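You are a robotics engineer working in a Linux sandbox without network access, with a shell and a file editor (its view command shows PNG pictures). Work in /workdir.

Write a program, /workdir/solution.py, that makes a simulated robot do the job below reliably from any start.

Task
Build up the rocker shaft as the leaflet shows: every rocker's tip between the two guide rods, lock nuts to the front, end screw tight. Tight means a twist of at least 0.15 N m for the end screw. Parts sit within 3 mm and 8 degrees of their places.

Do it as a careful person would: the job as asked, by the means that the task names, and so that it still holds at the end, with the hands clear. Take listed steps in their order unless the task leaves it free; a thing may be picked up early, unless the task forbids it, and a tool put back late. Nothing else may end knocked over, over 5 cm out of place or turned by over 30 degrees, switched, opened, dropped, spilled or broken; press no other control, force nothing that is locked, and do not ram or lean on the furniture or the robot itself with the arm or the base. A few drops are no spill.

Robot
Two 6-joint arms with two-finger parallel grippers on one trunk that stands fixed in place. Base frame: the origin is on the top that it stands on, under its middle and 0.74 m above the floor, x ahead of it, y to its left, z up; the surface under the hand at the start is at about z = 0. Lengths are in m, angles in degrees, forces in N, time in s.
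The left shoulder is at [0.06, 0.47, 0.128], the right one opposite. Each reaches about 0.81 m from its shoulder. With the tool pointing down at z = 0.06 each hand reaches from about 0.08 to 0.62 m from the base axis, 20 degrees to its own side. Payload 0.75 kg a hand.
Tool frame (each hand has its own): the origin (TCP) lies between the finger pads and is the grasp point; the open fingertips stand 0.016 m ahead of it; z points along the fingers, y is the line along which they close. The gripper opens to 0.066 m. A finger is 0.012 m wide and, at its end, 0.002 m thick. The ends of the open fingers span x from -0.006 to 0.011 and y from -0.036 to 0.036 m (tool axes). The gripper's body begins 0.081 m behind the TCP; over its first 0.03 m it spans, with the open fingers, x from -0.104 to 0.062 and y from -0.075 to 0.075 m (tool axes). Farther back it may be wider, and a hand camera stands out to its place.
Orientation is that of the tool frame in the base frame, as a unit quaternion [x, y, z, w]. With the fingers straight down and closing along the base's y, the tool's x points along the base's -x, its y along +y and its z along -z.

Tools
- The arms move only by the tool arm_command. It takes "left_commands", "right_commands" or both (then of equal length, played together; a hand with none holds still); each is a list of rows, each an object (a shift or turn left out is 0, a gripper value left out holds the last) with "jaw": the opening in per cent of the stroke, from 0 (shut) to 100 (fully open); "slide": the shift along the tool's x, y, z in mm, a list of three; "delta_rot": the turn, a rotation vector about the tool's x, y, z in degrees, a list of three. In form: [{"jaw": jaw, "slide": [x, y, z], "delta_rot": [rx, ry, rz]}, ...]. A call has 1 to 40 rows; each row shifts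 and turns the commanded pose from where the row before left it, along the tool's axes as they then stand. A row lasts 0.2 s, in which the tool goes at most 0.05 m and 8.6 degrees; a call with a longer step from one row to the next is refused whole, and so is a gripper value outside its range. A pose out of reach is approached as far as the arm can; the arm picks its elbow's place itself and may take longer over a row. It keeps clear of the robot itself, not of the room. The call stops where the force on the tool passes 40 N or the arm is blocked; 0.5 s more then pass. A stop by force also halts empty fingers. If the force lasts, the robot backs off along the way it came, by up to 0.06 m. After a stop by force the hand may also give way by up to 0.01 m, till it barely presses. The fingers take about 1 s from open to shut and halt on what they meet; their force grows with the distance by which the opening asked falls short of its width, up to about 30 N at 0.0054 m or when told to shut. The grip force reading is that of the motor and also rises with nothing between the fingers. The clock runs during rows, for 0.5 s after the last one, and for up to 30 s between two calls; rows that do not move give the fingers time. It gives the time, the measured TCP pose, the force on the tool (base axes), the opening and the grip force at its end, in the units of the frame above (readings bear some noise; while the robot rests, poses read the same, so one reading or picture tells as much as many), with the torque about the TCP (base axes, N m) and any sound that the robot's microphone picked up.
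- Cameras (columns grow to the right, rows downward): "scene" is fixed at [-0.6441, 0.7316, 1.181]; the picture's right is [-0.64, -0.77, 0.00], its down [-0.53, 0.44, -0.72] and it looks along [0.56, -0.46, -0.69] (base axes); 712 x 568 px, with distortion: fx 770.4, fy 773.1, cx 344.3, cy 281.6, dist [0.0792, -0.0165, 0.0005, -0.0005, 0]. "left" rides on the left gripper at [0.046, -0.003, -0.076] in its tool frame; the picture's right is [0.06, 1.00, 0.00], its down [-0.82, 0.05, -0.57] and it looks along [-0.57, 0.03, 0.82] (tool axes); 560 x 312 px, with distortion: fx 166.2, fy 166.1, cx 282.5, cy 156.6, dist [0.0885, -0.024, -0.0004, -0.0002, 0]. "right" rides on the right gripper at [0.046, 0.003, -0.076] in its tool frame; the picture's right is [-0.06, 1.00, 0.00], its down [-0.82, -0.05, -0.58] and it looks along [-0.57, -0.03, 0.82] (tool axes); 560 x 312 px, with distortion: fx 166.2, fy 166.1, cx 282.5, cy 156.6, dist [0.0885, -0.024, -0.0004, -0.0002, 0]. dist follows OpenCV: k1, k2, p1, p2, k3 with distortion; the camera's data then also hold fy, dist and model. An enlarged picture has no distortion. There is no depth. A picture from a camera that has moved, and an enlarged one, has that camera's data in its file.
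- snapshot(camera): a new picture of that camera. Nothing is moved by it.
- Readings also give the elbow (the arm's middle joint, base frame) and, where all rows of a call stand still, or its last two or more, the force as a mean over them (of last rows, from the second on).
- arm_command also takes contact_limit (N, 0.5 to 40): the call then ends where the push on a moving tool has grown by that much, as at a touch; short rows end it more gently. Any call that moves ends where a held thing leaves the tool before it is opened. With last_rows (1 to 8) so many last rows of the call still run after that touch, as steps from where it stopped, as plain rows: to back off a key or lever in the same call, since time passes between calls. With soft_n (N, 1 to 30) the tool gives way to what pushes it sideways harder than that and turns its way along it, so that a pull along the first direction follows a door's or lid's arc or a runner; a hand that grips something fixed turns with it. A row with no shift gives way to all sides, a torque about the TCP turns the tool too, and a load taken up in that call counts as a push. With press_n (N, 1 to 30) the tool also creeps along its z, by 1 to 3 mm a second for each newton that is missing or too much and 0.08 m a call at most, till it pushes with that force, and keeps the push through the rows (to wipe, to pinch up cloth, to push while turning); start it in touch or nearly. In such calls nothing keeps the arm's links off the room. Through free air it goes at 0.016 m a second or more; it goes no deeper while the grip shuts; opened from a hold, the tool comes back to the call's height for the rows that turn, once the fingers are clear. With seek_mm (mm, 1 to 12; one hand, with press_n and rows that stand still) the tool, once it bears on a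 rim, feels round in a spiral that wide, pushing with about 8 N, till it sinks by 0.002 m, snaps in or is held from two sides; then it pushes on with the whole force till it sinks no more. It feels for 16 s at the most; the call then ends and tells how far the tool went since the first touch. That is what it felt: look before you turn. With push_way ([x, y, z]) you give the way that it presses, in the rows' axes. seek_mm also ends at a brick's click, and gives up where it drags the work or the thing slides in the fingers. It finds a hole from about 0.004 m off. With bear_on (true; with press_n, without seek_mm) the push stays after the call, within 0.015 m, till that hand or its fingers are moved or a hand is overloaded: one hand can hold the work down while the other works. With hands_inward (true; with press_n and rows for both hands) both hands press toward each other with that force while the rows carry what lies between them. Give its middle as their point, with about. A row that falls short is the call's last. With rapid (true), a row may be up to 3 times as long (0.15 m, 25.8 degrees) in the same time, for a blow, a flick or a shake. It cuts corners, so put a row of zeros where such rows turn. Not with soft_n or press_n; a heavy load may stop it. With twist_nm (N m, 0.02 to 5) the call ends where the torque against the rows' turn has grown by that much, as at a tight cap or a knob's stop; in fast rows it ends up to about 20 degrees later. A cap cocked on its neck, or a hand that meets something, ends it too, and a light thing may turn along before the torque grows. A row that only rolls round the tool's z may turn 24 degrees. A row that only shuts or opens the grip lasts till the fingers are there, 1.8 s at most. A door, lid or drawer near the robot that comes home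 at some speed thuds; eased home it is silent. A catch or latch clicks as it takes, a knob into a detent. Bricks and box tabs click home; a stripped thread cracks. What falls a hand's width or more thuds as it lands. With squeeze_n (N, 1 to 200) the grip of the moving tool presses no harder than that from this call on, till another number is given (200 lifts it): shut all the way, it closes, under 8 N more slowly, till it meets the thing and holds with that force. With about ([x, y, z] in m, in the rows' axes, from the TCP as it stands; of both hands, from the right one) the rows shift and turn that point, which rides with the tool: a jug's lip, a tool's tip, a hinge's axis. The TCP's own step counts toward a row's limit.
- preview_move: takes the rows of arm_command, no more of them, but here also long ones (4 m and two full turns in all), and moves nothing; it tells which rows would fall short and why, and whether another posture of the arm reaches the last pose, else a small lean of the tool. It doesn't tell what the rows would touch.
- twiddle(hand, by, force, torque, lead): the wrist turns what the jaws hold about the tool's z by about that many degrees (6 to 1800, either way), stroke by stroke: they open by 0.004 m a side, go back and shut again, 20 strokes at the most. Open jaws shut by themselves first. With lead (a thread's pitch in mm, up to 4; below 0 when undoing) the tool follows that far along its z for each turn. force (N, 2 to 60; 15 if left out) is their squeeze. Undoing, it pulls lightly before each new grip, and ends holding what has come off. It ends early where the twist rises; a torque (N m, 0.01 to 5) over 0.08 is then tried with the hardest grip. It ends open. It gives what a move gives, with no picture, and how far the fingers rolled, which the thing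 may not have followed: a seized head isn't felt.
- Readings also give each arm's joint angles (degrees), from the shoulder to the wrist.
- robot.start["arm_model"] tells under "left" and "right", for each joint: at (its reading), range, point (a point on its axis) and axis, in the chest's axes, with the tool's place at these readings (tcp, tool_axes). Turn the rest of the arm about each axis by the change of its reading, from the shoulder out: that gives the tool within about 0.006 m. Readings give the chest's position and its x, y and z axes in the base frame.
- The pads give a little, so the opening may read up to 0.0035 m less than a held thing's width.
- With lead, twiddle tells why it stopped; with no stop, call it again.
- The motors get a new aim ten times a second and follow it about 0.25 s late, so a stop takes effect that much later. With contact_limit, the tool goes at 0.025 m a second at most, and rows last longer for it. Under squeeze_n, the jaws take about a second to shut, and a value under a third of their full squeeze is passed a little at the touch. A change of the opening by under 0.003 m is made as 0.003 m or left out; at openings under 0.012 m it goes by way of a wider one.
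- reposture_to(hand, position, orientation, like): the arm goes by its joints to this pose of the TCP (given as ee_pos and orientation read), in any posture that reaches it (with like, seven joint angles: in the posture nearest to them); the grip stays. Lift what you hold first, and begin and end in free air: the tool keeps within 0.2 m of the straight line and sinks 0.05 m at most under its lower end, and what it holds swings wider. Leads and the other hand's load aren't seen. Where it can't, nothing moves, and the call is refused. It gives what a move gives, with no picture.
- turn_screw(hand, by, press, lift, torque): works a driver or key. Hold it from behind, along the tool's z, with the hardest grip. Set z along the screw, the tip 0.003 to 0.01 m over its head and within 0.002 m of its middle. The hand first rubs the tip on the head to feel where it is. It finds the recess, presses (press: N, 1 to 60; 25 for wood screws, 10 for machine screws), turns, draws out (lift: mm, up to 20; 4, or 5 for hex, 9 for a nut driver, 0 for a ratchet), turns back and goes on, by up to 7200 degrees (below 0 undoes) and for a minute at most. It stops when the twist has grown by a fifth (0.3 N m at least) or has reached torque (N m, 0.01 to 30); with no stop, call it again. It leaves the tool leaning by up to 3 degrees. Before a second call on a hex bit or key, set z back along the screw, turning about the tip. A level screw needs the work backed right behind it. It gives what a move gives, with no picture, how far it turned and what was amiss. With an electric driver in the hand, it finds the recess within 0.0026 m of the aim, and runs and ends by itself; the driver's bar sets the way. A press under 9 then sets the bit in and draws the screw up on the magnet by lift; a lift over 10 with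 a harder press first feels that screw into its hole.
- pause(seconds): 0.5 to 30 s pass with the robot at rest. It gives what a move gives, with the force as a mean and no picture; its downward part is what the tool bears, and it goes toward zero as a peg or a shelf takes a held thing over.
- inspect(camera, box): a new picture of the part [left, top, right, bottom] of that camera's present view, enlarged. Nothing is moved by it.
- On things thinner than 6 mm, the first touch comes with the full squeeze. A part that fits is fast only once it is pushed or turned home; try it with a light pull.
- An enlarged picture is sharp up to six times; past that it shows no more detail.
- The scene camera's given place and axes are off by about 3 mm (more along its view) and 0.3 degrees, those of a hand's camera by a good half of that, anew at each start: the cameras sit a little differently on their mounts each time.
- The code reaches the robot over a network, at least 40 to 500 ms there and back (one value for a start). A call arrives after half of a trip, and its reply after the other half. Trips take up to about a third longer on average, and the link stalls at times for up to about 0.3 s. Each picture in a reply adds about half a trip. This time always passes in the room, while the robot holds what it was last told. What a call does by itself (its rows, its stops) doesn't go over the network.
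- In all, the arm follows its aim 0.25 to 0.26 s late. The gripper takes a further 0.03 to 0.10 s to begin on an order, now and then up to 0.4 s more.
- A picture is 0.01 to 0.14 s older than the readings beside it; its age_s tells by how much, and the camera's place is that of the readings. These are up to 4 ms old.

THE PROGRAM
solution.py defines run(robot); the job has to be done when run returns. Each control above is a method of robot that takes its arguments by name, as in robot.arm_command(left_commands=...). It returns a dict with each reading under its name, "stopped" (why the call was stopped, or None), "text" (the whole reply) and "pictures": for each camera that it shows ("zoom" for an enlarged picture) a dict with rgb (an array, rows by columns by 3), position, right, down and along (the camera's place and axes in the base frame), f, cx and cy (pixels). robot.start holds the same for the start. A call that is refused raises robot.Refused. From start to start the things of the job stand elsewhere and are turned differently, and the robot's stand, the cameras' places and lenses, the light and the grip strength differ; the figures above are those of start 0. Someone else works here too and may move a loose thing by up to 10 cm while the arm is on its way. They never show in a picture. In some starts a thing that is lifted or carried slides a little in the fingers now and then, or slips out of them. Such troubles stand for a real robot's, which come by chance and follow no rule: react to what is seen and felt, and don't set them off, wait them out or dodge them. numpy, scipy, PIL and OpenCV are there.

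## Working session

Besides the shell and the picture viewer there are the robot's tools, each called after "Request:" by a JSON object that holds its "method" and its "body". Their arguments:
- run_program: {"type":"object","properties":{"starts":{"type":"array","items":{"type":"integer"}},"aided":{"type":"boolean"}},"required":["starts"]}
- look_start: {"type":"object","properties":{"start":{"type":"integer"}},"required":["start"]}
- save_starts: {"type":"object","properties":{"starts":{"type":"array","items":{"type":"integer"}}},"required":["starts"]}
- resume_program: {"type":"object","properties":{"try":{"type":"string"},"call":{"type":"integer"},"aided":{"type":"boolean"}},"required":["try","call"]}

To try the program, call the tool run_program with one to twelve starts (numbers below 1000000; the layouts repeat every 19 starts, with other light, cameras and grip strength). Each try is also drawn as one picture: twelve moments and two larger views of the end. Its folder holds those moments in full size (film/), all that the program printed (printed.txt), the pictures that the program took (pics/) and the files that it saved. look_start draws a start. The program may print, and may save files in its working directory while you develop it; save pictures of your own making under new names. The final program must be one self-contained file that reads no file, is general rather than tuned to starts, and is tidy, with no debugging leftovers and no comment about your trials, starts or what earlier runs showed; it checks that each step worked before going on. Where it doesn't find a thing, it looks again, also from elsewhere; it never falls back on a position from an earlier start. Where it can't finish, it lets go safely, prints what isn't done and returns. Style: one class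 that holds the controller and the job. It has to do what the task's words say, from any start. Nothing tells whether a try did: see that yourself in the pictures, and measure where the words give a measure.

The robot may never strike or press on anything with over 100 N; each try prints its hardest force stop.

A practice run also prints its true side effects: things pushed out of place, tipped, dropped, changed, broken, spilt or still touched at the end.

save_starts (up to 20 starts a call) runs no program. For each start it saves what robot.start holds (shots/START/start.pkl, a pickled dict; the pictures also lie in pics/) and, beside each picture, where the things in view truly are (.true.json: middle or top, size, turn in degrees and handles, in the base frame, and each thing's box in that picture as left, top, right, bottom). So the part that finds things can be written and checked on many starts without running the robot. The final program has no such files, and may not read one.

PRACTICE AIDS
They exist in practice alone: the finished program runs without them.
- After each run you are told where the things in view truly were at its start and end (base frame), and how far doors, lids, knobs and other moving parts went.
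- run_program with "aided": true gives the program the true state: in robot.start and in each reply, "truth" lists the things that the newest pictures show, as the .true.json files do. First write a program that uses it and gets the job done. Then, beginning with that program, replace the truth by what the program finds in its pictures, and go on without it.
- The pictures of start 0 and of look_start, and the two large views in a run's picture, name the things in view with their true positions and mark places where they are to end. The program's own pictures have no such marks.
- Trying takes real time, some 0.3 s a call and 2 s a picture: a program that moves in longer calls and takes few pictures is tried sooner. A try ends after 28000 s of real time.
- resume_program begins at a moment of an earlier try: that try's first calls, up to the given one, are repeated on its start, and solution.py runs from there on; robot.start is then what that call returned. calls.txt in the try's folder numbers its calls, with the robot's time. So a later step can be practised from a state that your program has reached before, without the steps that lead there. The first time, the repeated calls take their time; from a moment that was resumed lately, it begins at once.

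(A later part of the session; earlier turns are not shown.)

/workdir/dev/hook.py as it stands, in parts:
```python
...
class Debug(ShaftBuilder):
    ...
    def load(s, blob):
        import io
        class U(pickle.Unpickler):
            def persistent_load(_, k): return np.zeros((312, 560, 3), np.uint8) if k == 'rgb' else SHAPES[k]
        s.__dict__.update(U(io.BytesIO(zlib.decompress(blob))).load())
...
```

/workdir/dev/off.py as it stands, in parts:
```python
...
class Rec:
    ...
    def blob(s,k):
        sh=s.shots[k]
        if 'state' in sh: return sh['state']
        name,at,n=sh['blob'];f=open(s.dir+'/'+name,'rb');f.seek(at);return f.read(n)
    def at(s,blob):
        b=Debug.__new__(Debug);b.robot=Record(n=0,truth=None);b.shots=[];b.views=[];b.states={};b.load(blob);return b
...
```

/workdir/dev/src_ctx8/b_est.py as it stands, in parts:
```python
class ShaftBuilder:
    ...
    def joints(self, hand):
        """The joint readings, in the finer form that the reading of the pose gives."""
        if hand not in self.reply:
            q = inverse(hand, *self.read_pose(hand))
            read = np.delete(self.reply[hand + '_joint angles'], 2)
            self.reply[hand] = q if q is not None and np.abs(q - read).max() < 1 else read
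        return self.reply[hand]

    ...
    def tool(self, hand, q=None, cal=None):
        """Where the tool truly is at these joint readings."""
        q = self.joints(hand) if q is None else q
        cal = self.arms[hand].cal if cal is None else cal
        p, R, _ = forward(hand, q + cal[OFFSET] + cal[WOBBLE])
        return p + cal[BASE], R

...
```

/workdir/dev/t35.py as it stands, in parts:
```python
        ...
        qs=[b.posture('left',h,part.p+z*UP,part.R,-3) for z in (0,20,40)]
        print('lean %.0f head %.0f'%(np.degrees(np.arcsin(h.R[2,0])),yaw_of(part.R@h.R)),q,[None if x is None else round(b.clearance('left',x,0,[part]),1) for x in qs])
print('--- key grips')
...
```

```bash
cd /workdir; f(){ awk -v a=$2 -v b=$3 '{n=substr($1,2)+0; if ($1 ~ /^\[/ && n>=a && n<=b) print}' runs/$1/printed.txt | cut -c1-200; }; echo 19; f 037_start19 506 530; echo 37; f 037_start37 186 196; f 037_start37 367 377; echo 36; f 037_start36 353 365
```

```text
19
[507 t=817 v167]  track intake ok p [148.51   8.27 281.8 ] axis [-0.03 -0.15] yaw -90.0 agree 0.95 inhand [-2.6  -0.14 21.38] jig [148.18   8.74]
[508 t=818 v167]  slide [150.5    0.39 283.4 ] err [ 1.44  0.22 -2.18 -0.1   0.01 -0.64] F=[3.4, 12.1, 4.7] T=[-0.19, 0.01, -0.09] w=31.0 g=28.9
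[509 t=818 v168]  track intake ok p [146.69   8.64 265.66] axis [ 0.07 -0.08] yaw -89.3 agree 0.94 inhand [-2.6  -0.15 21.4 ] jig [148.18   8.74]
[512 t=822 v168]  settle [ 1.49  0.1  -1.98 -0.08 -0.05 -0.64] -> [-0.45  0.11  0.55 -0.21 -0.13  0.22] 3 moves
[513 t=822 v169]  track intake ok p [148.69   8.47 262.79] axis [ 0.1  -0.08] yaw -90.1 agree 0.96 inhand [-2.62 -0.15 21.4 ] jig [148.18   8.74]
[514 t=824 v169]  nudge z 251.7 err [-0.46 -0.37 -4.31 -0.26  0.08  0.17] F=[1.9, 7.6, 5.7] T=[-0.2, 0.12, -0.08] w=31.0 g=28.3
[515 t=825 v169]  nudge z 251.7 err [-0.14 -0.54 -4.37 -0.49  0.19 -0.3 ] F=[-0.3, -0.6, 7.7] T=[-0.29, 0.07, -0.07] w=31.0 g=29.1
[516 t=826 v169]  nudge z 251.7 err [-0.1  -0.51 -4.37 -0.4   0.12 -0.33] F=[-0.8, -3.2, 6.7] T=[-0.27, 0.05, -0.02] w=31.0 g=29.0
[516 t=826 v169] MISHAP the intake did not go onto the shaft ['mount', 'thread']
[517 t=827 v169]  jaws 0 F=[-1.3, -4.1, 7.2] T=[-0.24, 0.05, -0.03] w=31.0 g=29.4
[518 t=830 v169]  slide [150.61   0.76 317.28] err [ 0.08 -1.39  0.83  0.09  0.07  0.3 ] F=[-2.5, -10.7, -7.4] T=[0.14, -0.03, 0.11] w=31.0 g=29.1
[520 t=831 v170]  track intake ok p [148.58   9.55 281.67] axis [ 0.16 -0.44] yaw -89.9 agree 0.96 inhand [-2.65 -0.18 21.58] jig [148.18   8.74]
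[521 t=833 v170]  slide [150.49   0.36 283.61] err [-0.14 -0.27 -1.41 -0.38  0.09  0.15] F=[2.6, 9.1, 2.5] T=[0.06, -0.05, -0.11] w=31.0 g=28.7
[522 t=833 v171]  track intake ok p [148.04   9.08 265.08] axis [-0.03 -0.33] yaw -90.0 agree 0.95 inhand [-2.65 -0.2  21.54] jig [148.18   8.74]
[523 t=835 v171]  nudge z 251.7 err [0.04 0.22 0.55 0.08 0.03 0.12] F=[3.8, 11.3, 3.0] T=[-0.12, 0.08, 0.04] w=31.0 g=29.0
[524 t=836 v171]  jaws 0 F=[2.1, 3.6, -4.7] T=[0.12, 0.1, -0.15] w=31.2 g=7.2
[525 t=837 v171]  nudge z 242.1 err [-0.07  0.26 -1.    0.14  0.15  0.05] F=[2.5, 9.8, 3.5] T=[-0.19, 0.08, -0.08] w=31.2 g=7.5
[526 t=839 v171]  nudge z 234.2 err [ 0.2   0.32 -0.93  0.31  0.01  0.07] F=[2.6, 10.5, 2.7] T=[-0.18, 0.01, -0.07] w=31.2 g=7.8
[527 t=840 v171]  nudge z 226.2 err [-0.08  0.27 -1.41  0.12  0.12  0.26] F=[2.9, 8.7, 3.0] T=[-0.19, 0.04, -0.07] w=31.2 g=7.4
[528 t=841 v171]  jaws 40.2 F=[1.8, 8.3, 2.4] T=[-0.15, 0.01, -0.03] w=40.3 g=0.0
[529 t=843 v171]  slide [149.22   0.53 302.6 ] err [ 0.15  0.53  0.08 -0.11  0.06  0.1 ] F=[-2.3, -10.0, -6.1] T=[0.13, -0.03, 0.09] w=40.3 g=0.1
[529 t=843 v171] MARK check_seat 
[530 t=843 v172]  track intake ok p [148.33   8.71 226.37] axis [0.06 0.04] yaw -90.2 agree 1.00   jig [148.16   8.76]
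[530 t=843 v172] MARK mount collar
[530 t=843 v172] PICK collar [  90.73 -111.13] yaw 5 right cost 1.0 48 lean 30 head 150 [ 68.68  13.45 122.38  37.95  49.33  64.93]
37
[186 t=316 v68]  settle [-0.43  1.22 -0.41  3.67 -0.35  0.71] -> [-0.71 -0.16  0.02 -0.04  0.17 -0.07] 3 moves
[187 t=316 v69]  track intake ok p [149.68   7.29 263.22] axis [-0.31  0.47] yaw -89.9 agree 0.94 inhand [-0.3  -0.38 23.04] jig [148.8    7.22]
[190 t=319 v69]  settle [-0.89 -0.08  0.42  0.47  0.33 -0.2 ] -> [-0.27  0.7  -0.57  0.38  0.26 -0.19] 3 moves
[191 t=319 v70]  track intake ok p [148.91   6.64 263.9 ] axis [-0.23  0.54] yaw -89.8 agree 0.95 inhand [-0.31 -0.38 23.18] jig [148.8    7.22]
[192 t=322 v70]  nudge z 251.6 err [ 0.35  0.77 -4.    0.24  0.11  0.12] F=[3.0, -4.2, 12.3] T=[0.3, -0.05, 0.0] w=30.7 g=33.0
[193 t=323 v70]  nudge z 251.6 err [ 0.27  0.8  -4.03  0.27  0.24 -0.07] F=[3.2, -5.4, 11.0] T=[0.27, -0.06, 0.04] w=30.7 g=33.0
[194 t=324 v70]  nudge z 251.6 err [ 0.25  0.77 -3.93  0.5   0.13  0.04] F=[1.9, -5.4, 11.6] T=[0.26, -0.05, 0.04] w=30.7 g=33.0
[194 t=324 v70] MISHAP the intake did not go onto the shaft ['mount', 'thread']
[195 t=325 v70]  jaws 0 F=[2.2, -5.3, 10.6] T=[0.3, -0.04, 0.07] w=30.7 g=33.0
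[196 t=328 v70]  slide [150.73  15.34 318.94] err [ 1.56 -0.04 -0.52 -0.22 -0.02  0.  ] F=[-3.8, 11.8, -9.9] T=[-0.12, -0.14, -0.07] w=30.7 g=32.8
[369 t=600 v122]  settle [-0.84 -0.43  0.98 -0.22  0.42  0.23] -> [ 1.24 -0.7   0.43 -0.12  0.2  -0.21] 3 moves
[370 t=600 v123]  track exhaust ok p [147.72   7.73 263.22] axis [-0.18 -0.09] yaw -90.1 agree 0.95 inhand [-4.14 -0.08 23.44] jig [148.74   7.07]
[371 t=602 v123]  settle [ 1.02 -0.67  0.42 -0.1   0.2  -0.24] -> [-0.23  0.15 -0.51  0.16 -0.02 -0.59] 1 moves
[372 t=602 v124]  track exhaust ok p [148.72   6.8  264.24] axis [0.05 0.1 ] yaw -89.8 agree 0.97 inhand [-4.17 -0.07 23.44] jig [148.74   7.07]
[373 t=604 v124]  nudge z 251.6 err [ 0.1   1.34 -4.11  0.42 -0.24 -0.48] F=[-0.5, -1.0, 8.6] T=[0.24, 0.14, 0.0] w=30.4 g=33.6
[374 t=605 v124]  nudge z 251.6 err [ 0.13  1.36 -4.    0.48  0.03  0.12] F=[0.3, -1.6, 10.2] T=[0.24, 0.08, 0.0] w=30.4 g=32.9
[375 t=606 v124]  nudge z 251.6 err [ 0.18  1.5  -3.8   0.58 -0.08  0.08] F=[0.4, -2.3, 11.4] T=[0.28, 0.07, 0.0] w=30.4 g=33.0
[375 t=606 v124] MISHAP the exhaust did not go onto the shaft ['mount', 'thread']
[376 t=607 v124]  jaws 0 F=[-0.2, -2.4, 9.6] T=[0.24, 0.05, 0.04] w=30.4 g=33.2
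[377 t=610 v124]  slide [148.52  16.09 318.96] err [-0.25 -0.09  1.25 -0.    0.08  0.  ] F=[-2.8, 8.0, -8.4] T=[-0.11, -0.07, -0.04] w=30.4 g=32.9
36
[354 t=592 v115]  track sleeve ok p [200.57  57.33 279.13] axis [ 0.11 -0.2 ] yaw -150.9 agree 0.97 inhand [-3.84  0.17 24.89] jig [201.87  57.52]
[355 t=594 v115]  slide [201.68  48.58 287.19] err [-0.39  1.69 -1.07 -0.05  0.09  0.23] F=[1.7, 7.4, 0.7] T=[0.12, 0.08, -0.13] w=24.3 g=33.0
[356 t=594 v116]  track sleeve ok p [202.07  55.58 264.43] axis [0.02 0.16] yaw -150.9 agree 1.00 inhand [-3.88  0.15 24.9 ] jig [201.87  57.52]
[359 t=597 v116]  settle [-0.2   1.94 -0.78  0.16 -0.02  0.35] -> [ 0.07 -0.32 -0.55 -0.26  0.12  0.13] 3 moves
[360 t=597 v117]  track sleeve ok p [201.97  58.12 264.35] axis [-0.25 -0.22] yaw -150.9 agree 0.97 inhand [-3.92  0.18 24.91] jig [201.87  57.52]
[361 t=600 v117]  nudge z 251.6 err [-0.09 -0.67 -4.11 -0.22  0.41  0.4 ] F=[2.9, 7.8, 2.7] T=[0.02, 0.09, -0.07] w=24.3 g=33.0
[362 t=601 v117]  nudge z 251.6 err [-0.06 -0.64 -4.14 -0.4   0.58  0.36] F=[4.3, 10.9, 8.6] T=[-0.26, 0.14, -0.08] w=24.3 g=33.0
[363 t=602 v117]  nudge z 251.6 err [-0.12 -0.69 -4.06 -0.53  0.27  0.87] F=[3.4, 6.6, 7.0] T=[-0.13, 0.0, 0.16] w=24.3 g=32.7
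[363 t=602 v117] MISHAP the sleeve did not go onto the shaft ['mount', 'thread']
[364 t=603 v117]  jaws 0 F=[3.4, 6.6, 6.7] T=[-0.15, 0.01, 0.12] w=24.3 g=33.2
[365 t=606 v117]  slide [201.51  48.91 321.08] err [ 0.19 -0.7  -1.28 -0.37  0.03 -0.17] F=[-4.9, -14.9, -10.5] T=[0.12, -0.05, 0.11] w=24.3 g=32.7
```

```bash
cd /workdir; f(){ awk -v a=$2 -v b=$3 '{n=substr($1,2)+0; if ($1 ~ /^\[/ && n>=a && n<=b) print}' runs/$1/printed.txt | cut -c1-200; }; echo 19; f 037_start19 575 770 | grep -E "GAUGE|MISHAP|MARK|nudge|jaws 0" | cut -c1-130| head -70; grep -E "arm_command\]" runs/037_start19/printed.txt | cut -c1-100;  echo 25; f 037_start25 440 458
```

```text
19
[575 t=907 v187] MARK set_screw 
[583 t=920 v190]  jaws 0 F=[1.0, 2.2, 2.8] T=[-0.03, 0.13, -0.07] w=10.6 g=28.5
[589 t=931 v193]  nudge z 271.8 err [-0.47 -1.   -0.87 -0.03 -0.15 -0.52] F=[2.0, 2.9, 4.2] T=[-0.1, 0.14, -0.05] w=10.6 g=28.7
[592 t=934 v194]  nudge z 263.3 err [-0.28  0.53 -0.85  0.82 -0.17 -0.78] F=[0.3, 1.6, 4.6] T=[0.03, 0.13, -0.09] w=10.6 g=29.2
[593 t=935 v194]  nudge z 260.8 err [-0.79 -0.7  -2.45 -0.29  0.2  -0.11] F=[5.9, 12.7, 5.9] T=[-0.12, 0.01, 0.04] w=10.6 g=29.0
[594 t=936 v194]  nudge z 260.8 err [-0.86 -0.93 -2.54 -0.29  0.2  -0.11] F=[3.7, 6.0, 1.8] T=[0.01, -0.01, -0.02] w=10.6 g=28.8
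[596 t=937 v195]  nudge z 260.8 err [-0.09 -1.61 -1.12  0.16  0.2  -0.24] F=[-0.9, -4.7, -0.6] T=[0.14, 0.05, -0.03] w=10.6 g=29.7
[597 t=938 v195]  nudge z 260.8 err [-1.2  -1.12 -1.6   0.18 -0.1  -0.05] F=[2.5, 11.7, 5.1] T=[-0.04, -0.06, -0.05] w=10.6 g=28.4
[598 t=939 v195]  nudge z 260.8 err [-0.93 -1.64 -1.69  0.11  0.35 -0.2 ] F=[4.2, 12.1, 6.2] T=[-0.2, 0.04, -0.08] w=10.6 g=29.0
[599 t=940 v195]  nudge z 260.8 err [-0.39 -1.93 -1.93  0.11  0.01  0.42] F=[3.8, 10.2, 3.2] T=[0.07, -0.11, 0.05] w=10.6 g=28.7
[600 t=941 v195]  nudge z 260.8 err [-0.36 -0.76 -1.58  0.02  0.4  -0.17] F=[4.6, 12.6, 7.5] T=[-0.16, 0.2, -0.05] w=10.6 g=29.0
[601 t=942 v195]  nudge z 260.8 err [ 0.86 -0.46 -1.84  0.15  0.05 -0.  ] F=[3.5, 7.3, 1.6] T=[0.14, -0.13, 0.08] w=10.6 g=28.7
[602 t=943 v195]  nudge z 260.8 err [-1.03 -0.26 -0.86 -0.08  0.18 -0.09] F=[-2.2, -0.3, 2.6] T=[-0.04, 0.04, -0.12] w=10.6 g=29.1
[603 t=944 v195]  nudge z 260.8 err [-0.85 -0.28  1.57  0.4   0.05 -0.07] F=[0.3, 1.3, 3.7] T=[-0.03, -0.11, 0.12] w=10.6 g=28.7
[605 t=946 v196]  jaws 0 F=[-1.3, -2.5, 1.5] T=[-0.14, -0.09, 0.08] w=11.3 g=6.2
[606 t=946 v196]  nudge z 257.8 err [-1.1   0.55 -0.07  0.6   0.09 -0.2 ] F=[-4.4, -11.8, -7.4] T=[0.07, 0.0, -0.16] w=11.3 g=5.8
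[607 t=947 v196]  nudge z 254.8 err [ 0.09  0.74 -0.6   0.82  0.06 -0.81] F=[1.0, -0.5, 5.7] T=[-0.11, 0.0, -0.08] w=11.3 g=6.3
[609 t=950 v196] MARK run_screw_down 
[614 t=961 v198] GAUGE z 272.27 yaw 1.0 [('screw', [150.0, 5.0, 267.0], -146.0, 0)]
[622 t=972 v198]  jaws 0 F=[-1.8, 10.1, 0.6] T=[-0.09, 0.06, -0.06] w=11.0 g=12.4
[626 t=979 v198]  jaws 0 F=[2.0, -3.2, 6.4] T=[0.35, 0.01, -0.03] w=12.7 g=8.1
[630 t=986 v198]  jaws 0 F=[1.2, -2.4, 6.0] T=[0.33, 0.01, -0.03] w=11.8 g=9.6
[634 t=994 v198]  jaws 0 F=[1.3, 1.8, 4.3] T=[0.32, 0.09, -0.09] w=11.0 g=12.9
[642 t=1004 v200] GAUGE z 270.10 yaw 31.7 [('screw', [150.0, 5.0, 265.0], -121.0, 0)]
[644 t=1009 v200]  jaws 0 F=[4.1, -13.1, 8.1] T=[0.18, -0.03, 0.07] w=0.0 g=0.0
[650 t=1014 v202] GAUGE z 270.03 yaw 38.2 [('screw', [150.0, 5.0, 265.0], -113.0, 0)]
[655 t=1022 v202]  jaws 0 F=[-3.0, 9.2, -2.1] T=[-0.12, -0.09, -0.09] w=12.7 g=9.1
[659 t=1029 v202]  jaws 0 F=[-0.4, 1.2, 3.9] T=[-0.13, 0.03, 0.09] w=11.3 g=10.6
[667 t=1041 v204] GAUGE z 269.21 yaw 54.5 [('screw', [150.0, 5.0, 264.0], 89.0, 0)]
[671 t=1047 v204]  jaws 0 F=[-1.4, 5.2, -4.5] T=[-0.24, -0.03, -0.12] w=11.3 g=8.7
[675 t=1055 v204]  jaws 0 F=[2.0, -8.3, 5.7] T=[0.12, -0.05, 0.02] w=0.0 g=3.4
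[681 t=1061 v206] GAUGE z 268.44 yaw 29.6 [('screw', [150.0, 5.0, 264.0], -63.0, 0)]
[683 t=1065 v206]  jaws 0 F=[2.1, -12.7, 7.6] T=[0.16, 0.14, 0.02] w=12.7 g=9.0
[687 t=1074 v206]  jaws 0 F=[3.2, -11.0, 7.5] T=[0.15, -0.08, -0.08] w=0.0 g=1.2
[693 t=1080 v208] GAUGE z 268.65 yaw 29.2 [('screw', [150.0, 5.0, 263.0], 117.0, 0)]
[695 t=1084 v208]  jaws 0 F=[2.8, -6.5, 0.3] T=[-0.06, -0.11, 0.09] w=11.0 g=12.6
[703 t=1095 v210] GAUGE z 268.07 yaw 58.0 [('screw', [150.0, 5.0, 263.0], 31.0, 0)]
[709 t=1104 v210]  jaws 0 F=[4.1, -14.3, 7.3] T=[0.19, -0.02, -0.12] w=11.0 g=10.9
[713 t=1112 v210]  jaws 0 F=[0.2, 3.7, -3.2] T=[0.1, -0.03, -0.12] w=0.0 g=12.2
[719 t=1118 v212] GAUGE z 267.26 yaw 29.4 [('screw', [150.0, 5.0, 262.0], -123.0, 0)]
[722 t=1124 v212]  jaws 0 F=[-0.9, 1.2, -1.0] T=[-0.16, 0.0, -0.12] w=12.7 g=9.1
[726 t=1132 v212]  jaws 0 F=[1.6, -6.7, 3.4] T=[-0.08, 0.03, 0.03] w=0.0 g=0.1
[732 t=1138 v214] GAUGE z 266.58 yaw 35.9 [('screw', [150.0, 5.0, 262.0], 65.0, 0)]
[732 t=1138 v214] MISHAP the screw does not run down ['run_screw_down']
[735 t=1140 v216] GAUGE z 266.64 yaw 37.2 [('screw', [150.0, 5.0, 262.0], 65.0, 0)]
[740 t=1147 v216]  jaws 0 F=[-0.8, 3.5, 0.7] T=[-0.06, 0.02, -0.15] w=12.7 g=9.3
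[748 t=1159 v218] GAUGE z 265.66 yaw 29.1 [('screw', [150.0, 5.0, 261.0], -65.0, 0)]
[748 t=1159 v218] MARK set_key 
[751 t=1161 v220] GAUGE z 266.13 yaw 28.7 [('screw', [150.0, 5.0, 261.0], -65.0, 0)]
[754 t=1166 v220]  jaws 0 F=[3.6, -15.5, 8.0] T=[0.2, -0.01, 0.11] w=12.2 g=9.0
[762 t=1174 v222] GAUGE z 266.15 yaw 33.5 [('screw', [150.0, 5.0, 261.0], -59.0, 0)]
[765 t=1176 v224] GAUGE z 266.08 yaw 33.4 [('screw', [150.0, 5.0, 261.0], -59.0, 0)]
[768 t=1181 v224]  jaws 0 F=[-0.4, 0.4, -0.2] T=[-0.25, -0.05, -0.15] w=12.7 g=8.0
   [168 arm_command] stopped in row 6 (left hand): the held thing left the tool; the commanded pose 
   [660 arm_command] stopped in row 5 (left hand): the held thing left the tool; the commanded pose 
   [696 arm_command] stopped in row 5 (left hand): the held thing left the tool; the commanded pose 
25
[440 t=669 v133]  nudge z 224.0 err [-0.11 -0.24  1.52 -0.08 -0.03 -0.3 ] F=[0.4, -0.1, 3.6] T=[-0.15, -0.03, 0.03] w=25.2 g=7.7
[441 t=671 v133]  jaws 34.2 F=[2.0, 4.6, 1.2] T=[-0.15, -0.03, -0.02] w=34.2 g=0.1
[442 t=673 v133]  slide [194.57  48.92 302.6 ] err [-0.13 -0.59 -2.63 -0.24  0.23  0.1 ] F=[-3.4, -12.0, -6.6] T=[0.11, 0.01, 0.08] w=34.2 g=0.2
[442 t=673 v133] MARK check_seat 
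[443 t=673 v134]  track sleeve ok p [195.15  58.6  171.18] axis [0.01 0.  ] yaw -104.5 agree 0.97   jig [195.25  58.01]
[443 t=673 v134] MARK mount exhaust
[443 t=673 v134] PICK exhaust [134.96 320.25] yaw -122 left cost 13.0 66 lean 36 head -45 [ 28.72  -0.29 145.06  30.36  64.78  26.52]
[445 t=680 v134]  jaws 66 F=[0.2, 0.7, 0.3] T=[-0.07, 0.03, -0.06] w=66.0 g=0.1
[448 t=684 v136]  track exhaust ok p [135.07 320.16  -0.  ] axis [ 0. -0.] yaw -121.9 agree 1.00   jig [195.25  58.01]
[449 t=686 v136]  slide [144.42 325.24  34.69] err [ 1.01 -0.58 -0.44  0.11  0.01 -0.01] F=[0.6, -0.3, 4.4] T=[0.13, 0.09, -0.01] w=66.0 g=0.2
[450 t=686 v137]  track exhaust ok p [135.06 320.12  -0.  ] axis [ 0. -0.] yaw -121.9 agree 0.99   jig [195.25  58.  ]
[451 t=688 v137]  slide [144.42 325.19  21.19] err [-0.45  0.2   0.28  0.33 -0.18  0.24] F=[0.4, 1.0, 2.4] T=[-0.04, 0.07, -0.15] w=66.0 g=0.1
[452 t=689 v137]  jaws 0 F=[4.9, -1.4, 1.7] T=[0.08, 0.04, -0.05] w=25.2 g=33.1
[453 t=691 v137]  jaws 66 F=[4.0, -1.9, 0.6] T=[0.07, 0.12, -0.1] w=66.0 g=0.0
[454 t=693 v137]  slide [144.68 325.01  60.48] err [ 1.01  0.76  0.34 -0.13  0.13 -0.32] F=[0.1, 0.7, -6.0] T=[-0.14, -0.11, 0.01] w=66.0 g=0.0
[454 t=693 v137] MISHAP the fingers did not catch the exhaust ['mount', 'fetch', 'pick']
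[454 t=693 v137] PICK exhaust [135.06 320.12] yaw -122 left cost 4.5 51 lean 18 head -165 [ 73.82  -8.08 145.1   -6.82  57.85 -24.17]
[455 t=695 v137]  jaws 51 F=[-1.0, 2.1, -4.8] T=[-0.11, -0.03, 0.02] w=50.8 g=0.1
[457 t=700 v138] LOSE exhaust [135.06 320.12  -0.  ]
[457 t=700 v138] NEW exhaust [121.51 318.15] -168
[457 t=700 v138] LOSE exhaust [135.06 320.12  -0.  ]
[457 t=700 v138] MISHAP the exhaust is no longer where it was ['mount', 'fetch', 'pick', 'approach', 'approach', 'look']
[457 t=700 v138] PICK exhaust [121.04 317.72] yaw -172 left cost 0.7 50.5 lean 30 head -0 [ 37.28  -4.8  146.89  28.23  61.13  30.96]
```

```bash
cd /workdir; f(){ awk -v a=$2 -v b=$3 '{n=substr($1,2)+0; if ($1 ~ /^\[/ && n>=a && n<=b) print}' runs/$1/printed.txt | cut -c1-200; }; f 037_start19 614 690 | grep -v "track\|arm_command" | cut -c1-170; cd dev; python3 - <<'E'
from off import *
for d in sorted(glob.glob('/workdir/runs/037_start*')):
    r=Rec(d.split('/')[-1])
    ks=[k for k,s in enumerate(r.shots) if 'gauge' in s['where']]
    if not ks: continue
    b=r.at(r.blob(ks[0])); h=r.shots[ks[0]]['hand']
    L=open(d+'/printed.txt').read()
    seg=L[L.index('MARK run_screw_down'):L.index('MARK tighten')]
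    print(d[-8:],b.jig.p[:2],h,'lean %.0f'%np.degrees(np.arccos(-b.tool(h)[1][2,2])),b.joints(h),'misses',seg.count('w=0.0'),'gauges',[l.split()[5] for l in seg.split('\n') if 'GAUGE' in l])
E
```

```text
[614 t=961 v198] GAUGE z 272.27 yaw 1.0 [('screw', [150.0, 5.0, 267.0], -146.0, 0)]
[615 t=964 v198]  slide [149.77  10.65 292.3 ] err [ 0.01 -0.47 -1.19  0.36  0.19 -0.07] F=[3.4, -17.2, 10.0] T=[0.18, 0.06, 0.14] w=27.4 g=0.2
[621 t=970 v198]  settle [ 0.01 -0.47 -1.19  0.36  0.19 -0.07] -> [ 0.87 -0.44 -0.16  0.   -0.07 -0.37] 6 moves
[622 t=972 v198]  jaws 0 F=[-1.8, 10.1, 0.6] T=[-0.09, 0.06, -0.06] w=11.0 g=12.4
[624 t=975 v198]  jaws 21 F=[0.7, 1.7, -1.3] T=[-0.07, -0.05, 0.07] w=20.9 g=0.0
[626 t=979 v198]  jaws 0 F=[2.0, -3.2, 6.4] T=[0.35, 0.01, -0.03] w=12.7 g=8.1
[628 t=982 v198]  jaws 21 F=[-2.1, 5.5, -1.9] T=[0.16, -0.03, 0.1] w=21.1 g=0.0
[630 t=986 v198]  jaws 0 F=[1.2, -2.4, 6.0] T=[0.33, 0.01, -0.03] w=11.8 g=9.6
[632 t=990 v198]  jaws 21 F=[0.4, -1.2, 0.3] T=[0.14, -0.03, 0.1] w=21.1 g=0.1
[634 t=994 v198]  jaws 0 F=[1.3, 1.8, 4.3] T=[0.32, 0.09, -0.09] w=11.0 g=12.9
[636 t=997 v198]  jaws 21 F=[-1.4, 8.0, -5.1] T=[0.11, 0.13, 0.08] w=21.1 g=0.0
[638 t=1001 v198]  jaws 28 F=[-0.4, -1.3, 1.5] T=[0.1, 0.09, -0.04] w=28.1 g=0.0
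[639 t=1003 v198]  slide [148.98   8.69 308.06] err [-0.08 -0.13  0.61 -0.22 -0.04 -0.04] F=[-4.3, 17.3, -11.4] T=[-0.09, -0.1, -0.08] w=28.1 g=0.0
[642 t=1004 v200] GAUGE z 270.10 yaw 31.7 [('screw', [150.0, 5.0, 265.0], -121.0, 0)]
[643 t=1006 v200]  slide [149.78  10.6  290.13] err [ 0.04  0.4  -0.61  0.25 -0.12  0.01] F=[4.3, -17.7, 8.6] T=[0.14, 0.09, 0.07] w=28.1 g=0.0
[644 t=1009 v200]  jaws 0 F=[4.1, -13.1, 8.1] T=[0.18, -0.03, 0.07] w=0.0 g=0.0
[645 t=1010 v200]  jaws 21 F=[-0.6, -0.5, 0.4] T=[-0.14, 0.05, -0.02] w=21.1 g=0.1
[646 t=1011 v200]  jaws 28 F=[0.3, -0.9, 0.6] T=[0.02, -0.04, -0.07] w=28.1 g=0.0
[647 t=1013 v200]  slide [152.19  11.86 309.98] err [ 0.12  0.18  0.4  -0.08 -0.01  0.3 ] F=[-4.5, 15.7, -11.9] T=[-0.13, -0.08, -0.1] w=28.1 g=0.1
[650 t=1014 v202] GAUGE z 270.03 yaw 38.2 [('screw', [150.0, 5.0, 265.0], -113.0, 0)]
[651 t=1017 v202]  slide [149.77  10.65 290.06] err [ 0.72  0.16  0.97 -0.41 -0.03 -0.03] F=[4.9, -17.7, 9.6] T=[0.09, 0.11, 0.09] w=28.1 g=0.1
[654 t=1020 v202]  settle [ 0.72  0.16  0.97 -0.41 -0.03 -0.03] -> [-0.76 -0.17  0.44 -0.1   0.18 -0.41] 3 moves
[655 t=1022 v202]  jaws 0 F=[-3.0, 9.2, -2.1] T=[-0.12, -0.09, -0.09] w=12.7 g=9.1
[657 t=1026 v202]  jaws 21 F=[3.5, -8.7, 6.0] T=[0.18, 0.06, -0.06] w=20.9 g=0.1
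[659 t=1029 v202]  jaws 0 F=[-0.4, 1.2, 3.9] T=[-0.13, 0.03, 0.09] w=11.3 g=10.6
[661 t=1033 v202]  jaws 21 F=[1.8, -5.0, 2.5] T=[0.03, 0.1, -0.06] w=21.1 g=0.1
[662 t=1034 v202]  jaws 28 F=[1.0, -0.3, 1.6] T=[0.11, 0.11, -0.09] w=28.1 g=0.1
[664 t=1037 v202]  slide [155.01  12.31 308.86] err [ 0.12  0.23 -0.31  0.03 -0.02  0.18] F=[-4.5, 16.2, -12.1] T=[-0.09, -0.11, -0.08] w=28.1 g=0.0
[667 t=1041 v204] GAUGE z 269.21 yaw 54.5 [('screw', [150.0, 5.0, 264.0], 89.0, 0)]
[668 t=1043 v204]  slide [149.76  10.67 289.24] err [-0.8   0.15 -1.83  0.18  0.16  0.06] F=[4.9, -18.0, 9.1] T=[0.14, 0.1, -0.01] w=28.1 g=0.1
[670 t=1045 v204]  settle [-0.8   0.15 -1.83  0.18  0.16  0.06] -> [-0.21  0.15 -0.73  0.18  0.16  0.06] 2 moves
[671 t=1047 v204]  jaws 0 F=[-1.4, 5.2, -4.5] T=[-0.24, -0.03, -0.12] w=11.3 g=8.7
[673 t=1051 v204]  jaws 21 F=[3.9, -10.2, 4.8] T=[-0.1, -0.06, 0.13] w=20.6 g=0.1
[675 t=1055 v204]  jaws 0 F=[2.0, -8.3, 5.7] T=[0.12, -0.05, 0.02] w=0.0 g=3.4
[676 t=1057 v204]  jaws 21 F=[1.1, -0.6, 0.5] T=[0.12, 0.09, -0.03] w=21.1 g=0.1
[677 t=1058 v204]  jaws 28 F=[-2.1, 7.2, -6.4] T=[-0.1, -0.05, -0.03] w=28.1 g=0.0
[678 t=1060 v204]  slide [148.45  13.87 309.79] err [ 0.27 -0.46  0.38  0.13  0.09  0.05] F=[-4.5, 16.2, -10.7] T=[-0.09, -0.11, -0.11] w=28.1 g=0.0
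[681 t=1061 v206] GAUGE z 268.44 yaw 29.6 [('screw', [150.0, 5.0, 264.0], -63.0, 0)]
[682 t=1064 v206]  slide [149.77  10.73 288.47] err [-0.64  0.62  0.01  0.18  0.07  0.11] F=[4.5, -18.1, 8.2] T=[0.13, 0.07, 0.08] w=28.1 g=0.0
[683 t=1065 v206]  jaws 0 F=[2.1, -12.7, 7.6] T=[0.16, 0.14, 0.02] w=12.7 g=9.0
[685 t=1070 v206]  jaws 21 F=[0.6, -2.1, 2.2] T=[0.1, 0.1, -0.09] w=21.1 g=0.0
[687 t=1074 v206]  jaws 0 F=[3.2, -11.0, 7.5] T=[0.15, -0.08, -0.08] w=0.0 g=1.2
[688 t=1076 v206]  jaws 21 F=[0.0, -1.9, 1.7] T=[0.11, 0.07, -0.07] w=21.1 g=0.0
[689 t=1077 v206]  jaws 28 F=[-2.5, 6.5, -5.3] T=[-0.1, -0.1, -0.04] w=28.1 g=0.1
[690 t=1079 v206]  slide [151.03  13.25 308.78] err [ 0.03 -0.15 -0.49 -0.34 -0.07 -0.27] F=[-4.7, 16.7, -11.5] T=[-0.12, -0.07, -0.07] w=28.1 g=0.1
_start19 [148.15   8.71] left lean 12 [ 74.05  23.51  41.52  10.94 108.82  81.26] misses 5 gauges ['272.27', '270.10', '270.03', '269.21', '268.44', '268.65', '268.07', '267.26', '266.58', '266.64', '265.66', '266.13', '266.15', '266.08', '266.18']
_start20 [201.68  58.47] left lean 2 [ 70.23  18.08  49.13   2.01 111.15  79.47] misses 2 gauges ['272.70', '272.07', '270.34', '269.25', '268.77', '268.54', '266.34']
_start23 [199.25   6.71] left lean 10 [ 72.48  25.02  38.05   1.28 108.13  80.34] misses 2 gauges ['272.09', '272.14', '271.45', '269.66', '269.13', '266.61', '266.09']
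_start25 [195.37  57.9 ] left lean 2 [ 70.3   17.89  49.77   4.59 109.7   79.3 ] misses 0 gauges ['271.78', '269.54', '268.85', '267.03', '266.19']
_start31 [198.52  56.15] left lean 2 [ 72.44  18.42  48.5   -0.19 109.02  79.83] misses 2 gauges ['272.78', '270.69', '270.12', '268.98', '267.73', '266.72', '266.51', '265.89', '266.06', '266.11']
_start33 [196.77  49.46] left lean 4 [ 72.25  18.52  49.39  -1.8  108.85  80.23] misses 2 gauges ['271.82', '270.18', '268.24', '267.50']
_start34 [201.65  51.01] left lean 4 [ 71.64  17.61  50.24  -1.48 109.2   80.06] misses 1 gauges ['271.41', '270.16', '269.84', '267.34', '266.57', '265.91']
_start35 [246.56   2.98] left lean 14 [ 67.28  25.1   40.02   1.14 101.67  80.36] misses 4 gauges ['268.41', '269.72', '269.76', '270.37', '269.26', '267.61', '267.72', '267.60']
```

```bash
cd /workdir/dev; python3 -c "import scipy;print(scipy.__version__)"; cat t25.py | head -40; cat res.py; cat e18.py; cat t30.py; python3 - <<'E'
import pickle
c=pickle.load(open('cals.pkl','rb')); print(type(c), len(c), c[0] if isinstance(c,list) else list(c.items())[0])
E
```

```text
1.16.1
# planner test on all layouts, from the true places
from off import *
J=json.load(open('jigs.json'))
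def truth_all(i):
    out={}
    for cam in ('scene','left','right'):
        for t in json.load(open(f'/workdir/shots/{i}/pics/000_{cam}.true.json'))['things']: out[(t['name'],tuple(t['centre']))]=t
    return list(out.values())
def setup(i):
    b=builder(i);T=truth_all(i);b.find_leaflet()
    j=J[str(i)] if isinstance(J,dict) else J[i];j=np.array(j,float);xy=j[:2]*(1000 if abs(j[0])<1 else 1)
    b.jig=b.new_body('jig',(*xy,0),j[2]);b.jig.mounted=True;b.bodies.append(b.jig)
    for k,c,y in true_parts(T): b.bodies.append(b.new_body(k,c,y))
    d={t['name']:t for t in T}
    if 'hex key' in d: yaw=d['hex key']['yaw'];p=np.r_[np.array(d['hex key']['centre'][:2])*1000,0]
    else: yaw=d['end screw']['yaw'];p=np.r_[np.array(d['end screw']['centre'][:2])*1000,0]+turn(2,yaw)@[0,70,0]
    k=b.new_body('block',p,yaw);b.bodies+=[k,b.new_body('screw',p+k.R@SCREW_IN_BLOCK,yaw),b.new_body('key',p+KEY_IN_BLOCK,yaw)];b.key_home=k.R
    return b
if __name__=='__main__':
  for i in map(int,sys.argv[1:]):
    b=setup(i);print('==',i,b.jig.p[:2],b.missing(),end=' ');t0=time.time()
    for kind in ORDER:
        if not b.loose(kind): b.bodies.append(b.new_body(kind,(300,200*(1 if kind in ROCKERS else -1)*b.jig.R[0,0],0),yaw_of(b.jig.R)-90))
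        b.lifts={h:b.plan_lift(h,kind) for h in SIDE}
        try:
            p=b.choose(kind);x=p.part;d=b.direct_plan(x,x.p,x.R);L=b.lifts[OTHER[p.hand]]
            print(f"{kind[:3]}:{p.hand[0]}{p.cost:.0f}{'' if d else '*'}{'D' if p.grip.width==48 else ''}"+(f"({L.bottom-b.next_height():.0f})" if L and b.next_height()<164 and L.bottom-b.next_height()>19 else ''),end=' ')
        except b.Failed as e:
            print(kind,'FAIL',[h for h in SIDE if b.lifts[h]],[x.p[:2] for x in b.loose(kind)],end=' ');x=b.loose(kind)[0]
        x.mounted=True;x.p=b.on_shaft(b.next_height());x.R=b.jig.R@turn(2,-90);b.stack.append(x)
    print(round(time.time()-t0),flush=True)
# res.py RUN CALL -> prints RESUME line to /workdir/dev/resume.txt
from off import *
r=Rec(sys.argv[1]);n=int(sys.argv[2])
blob=r.states[n] if n in r.states else next(r.blob(k) for k,s in enumerate(r.shots) if s['n']==n)
open('/workdir/dev/resume.txt','w').write('\n\nRESUME = (%d, %r)\n'%(n,base64.b85encode(blob).decode()))


def main(b):
    b.robot.loud = False
    JOINT_MAX[0] = 76.2
    rng = np.random.default_rng(1)
    out = []; t0 = time.time(); cases = []
    while len(cases) < 220:
        hand = 'left' if rng.random() < 0.3 else 'right'
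        r, az = rng.uniform(55, 135), rng.uniform(0, 125)
        p = np.array([r * np.cos(np.radians(az)), SIDE[hand] * r * np.sin(np.radians(az)), 10.])
        lean = rng.choice([30, 41, 45, 20, -30, -40, -46, -51, -56, -56, -60])
        R = leaning(-SIDE[hand] * rng.uniform(90, 230) + 180 * (lean < 0), lean)
        qs = [b.reach(hand, p + z * UP - R @ FINGERTIP, R) for z in range(100, -1, -10)]
        if any(q is None for q in qs) or np.abs(np.diff(qs, axis=0)).max() > 15: continue
        c = b.clearance(hand, qs[-1], 66)
        if -25 < c and (c < 5 or rng.random() < 0.4): cases.append((hand, qs))
    for jaw in (66, 0):
        for hand in SIDE: b.set_jaws(hand, jaw)
        for hand, qs in cases:
            q0 = b.joints(hand); mid = qs[0].copy(); mid[:3] = 45, 0, 100; near = qs[0] - [20, 0, 0, 0, 0, 0]
            path = [*np.linspace(q0, mid, 13)[1:], *np.linspace(mid, near, 5)[1:], *np.linspace(near, qs[0], 5)[1:], *qs[1:]]
            b.arms[hand].aimed = b.read_pose(hand)
            r = b.robot.preview_move(**{hand + '_commands': b.rows_for(hand, path)})
            out.append((hand, jaw, np.array(path), r['text']))
    pickle.dump(out, open('probe.pkl', 'wb')); print(time.time() - t0)
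# replay of the detection on recorded pictures: t30.py RUN starts...
from off import *
for st in sys.argv[2:]:
    r=Rec(f'{sys.argv[1]}_start{st}');b=None;t0=time.process_time()
    ks=[k for k,s in enumerate(r.shots) if 'survey' in s['where']][:18]
    T={}
    for k in ks:
        for x in true_parts(r.shots[k]['truth']): T[tuple(x[1].round())]=x
    for k in ks:
        b,v=r.view(k,b)
        for x in b.bodies: x.__dict__.setdefault('spurned',[])
        b.log=lambda *a:None;b.verbose=False
        if not b.the('block'): b.detect_block=lambda v:None
        b.update(v)
    bad=[]
    for x in b.loose():
        t=min(T.values(),key=lambda t:np.linalg.norm(t[1]-x.p))
        if np.linalg.norm(t[1]-x.p)>25 or t[0]!=x.kind or (x.kind not in ROUND and abs(wrap(t[2]-yaw_of(x.R)))>12): bad.append((x.kind,x.p[:2].round(),round(yaw_of(x.R)),t[0],t[2]))
    print(st,len(b.loose()),'of',len(T),'missing',b.missing()[:-3],bad,round(time.process_time()-t0),flush=True)
<class 'list'> 12 ({'left': array([ 0.43031158,  0.08668282,  0.13702866, -0.65448211, -1.08953978,
        1.54705787, -2.90364076,  1.2003472 ,  2.17234572,  0.06514182,
       -0.0962564 , -0.04661109,  0.23980431,  1.14110224,  1.20463784,
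       -0.10269405,  0.02228407,  0.03526103,  0.02725101, -0.35010073,
        0.07670337]), 'right': array([-8.68744312e-01, -1.59765880e-01,  3.70055702e-01,  2.84906388e+00,
        6.48172719e-01, -3.95112572e-01,  4.08408203e+00,  2.06727016e+00,
        1.07296625e-01, -1.87461043e-01, -2.74552960e-02, -2.24804019e-02,
       -2.69852322e-01,  2.49514013e-01, -2.64037890e-01,  5.44952092e-03,
        8.72398330e-03,  5.07935139e-03, -5.96262831e-03,  1.10226962e-02,
        3.20604307e-03])}, array([[ 9.97511120e-01,  1.22381841e-03,  4.48220702e-01],
       [-1.22381841e-03,  9.97511120e-01,  3.74974719e+00]]))
```

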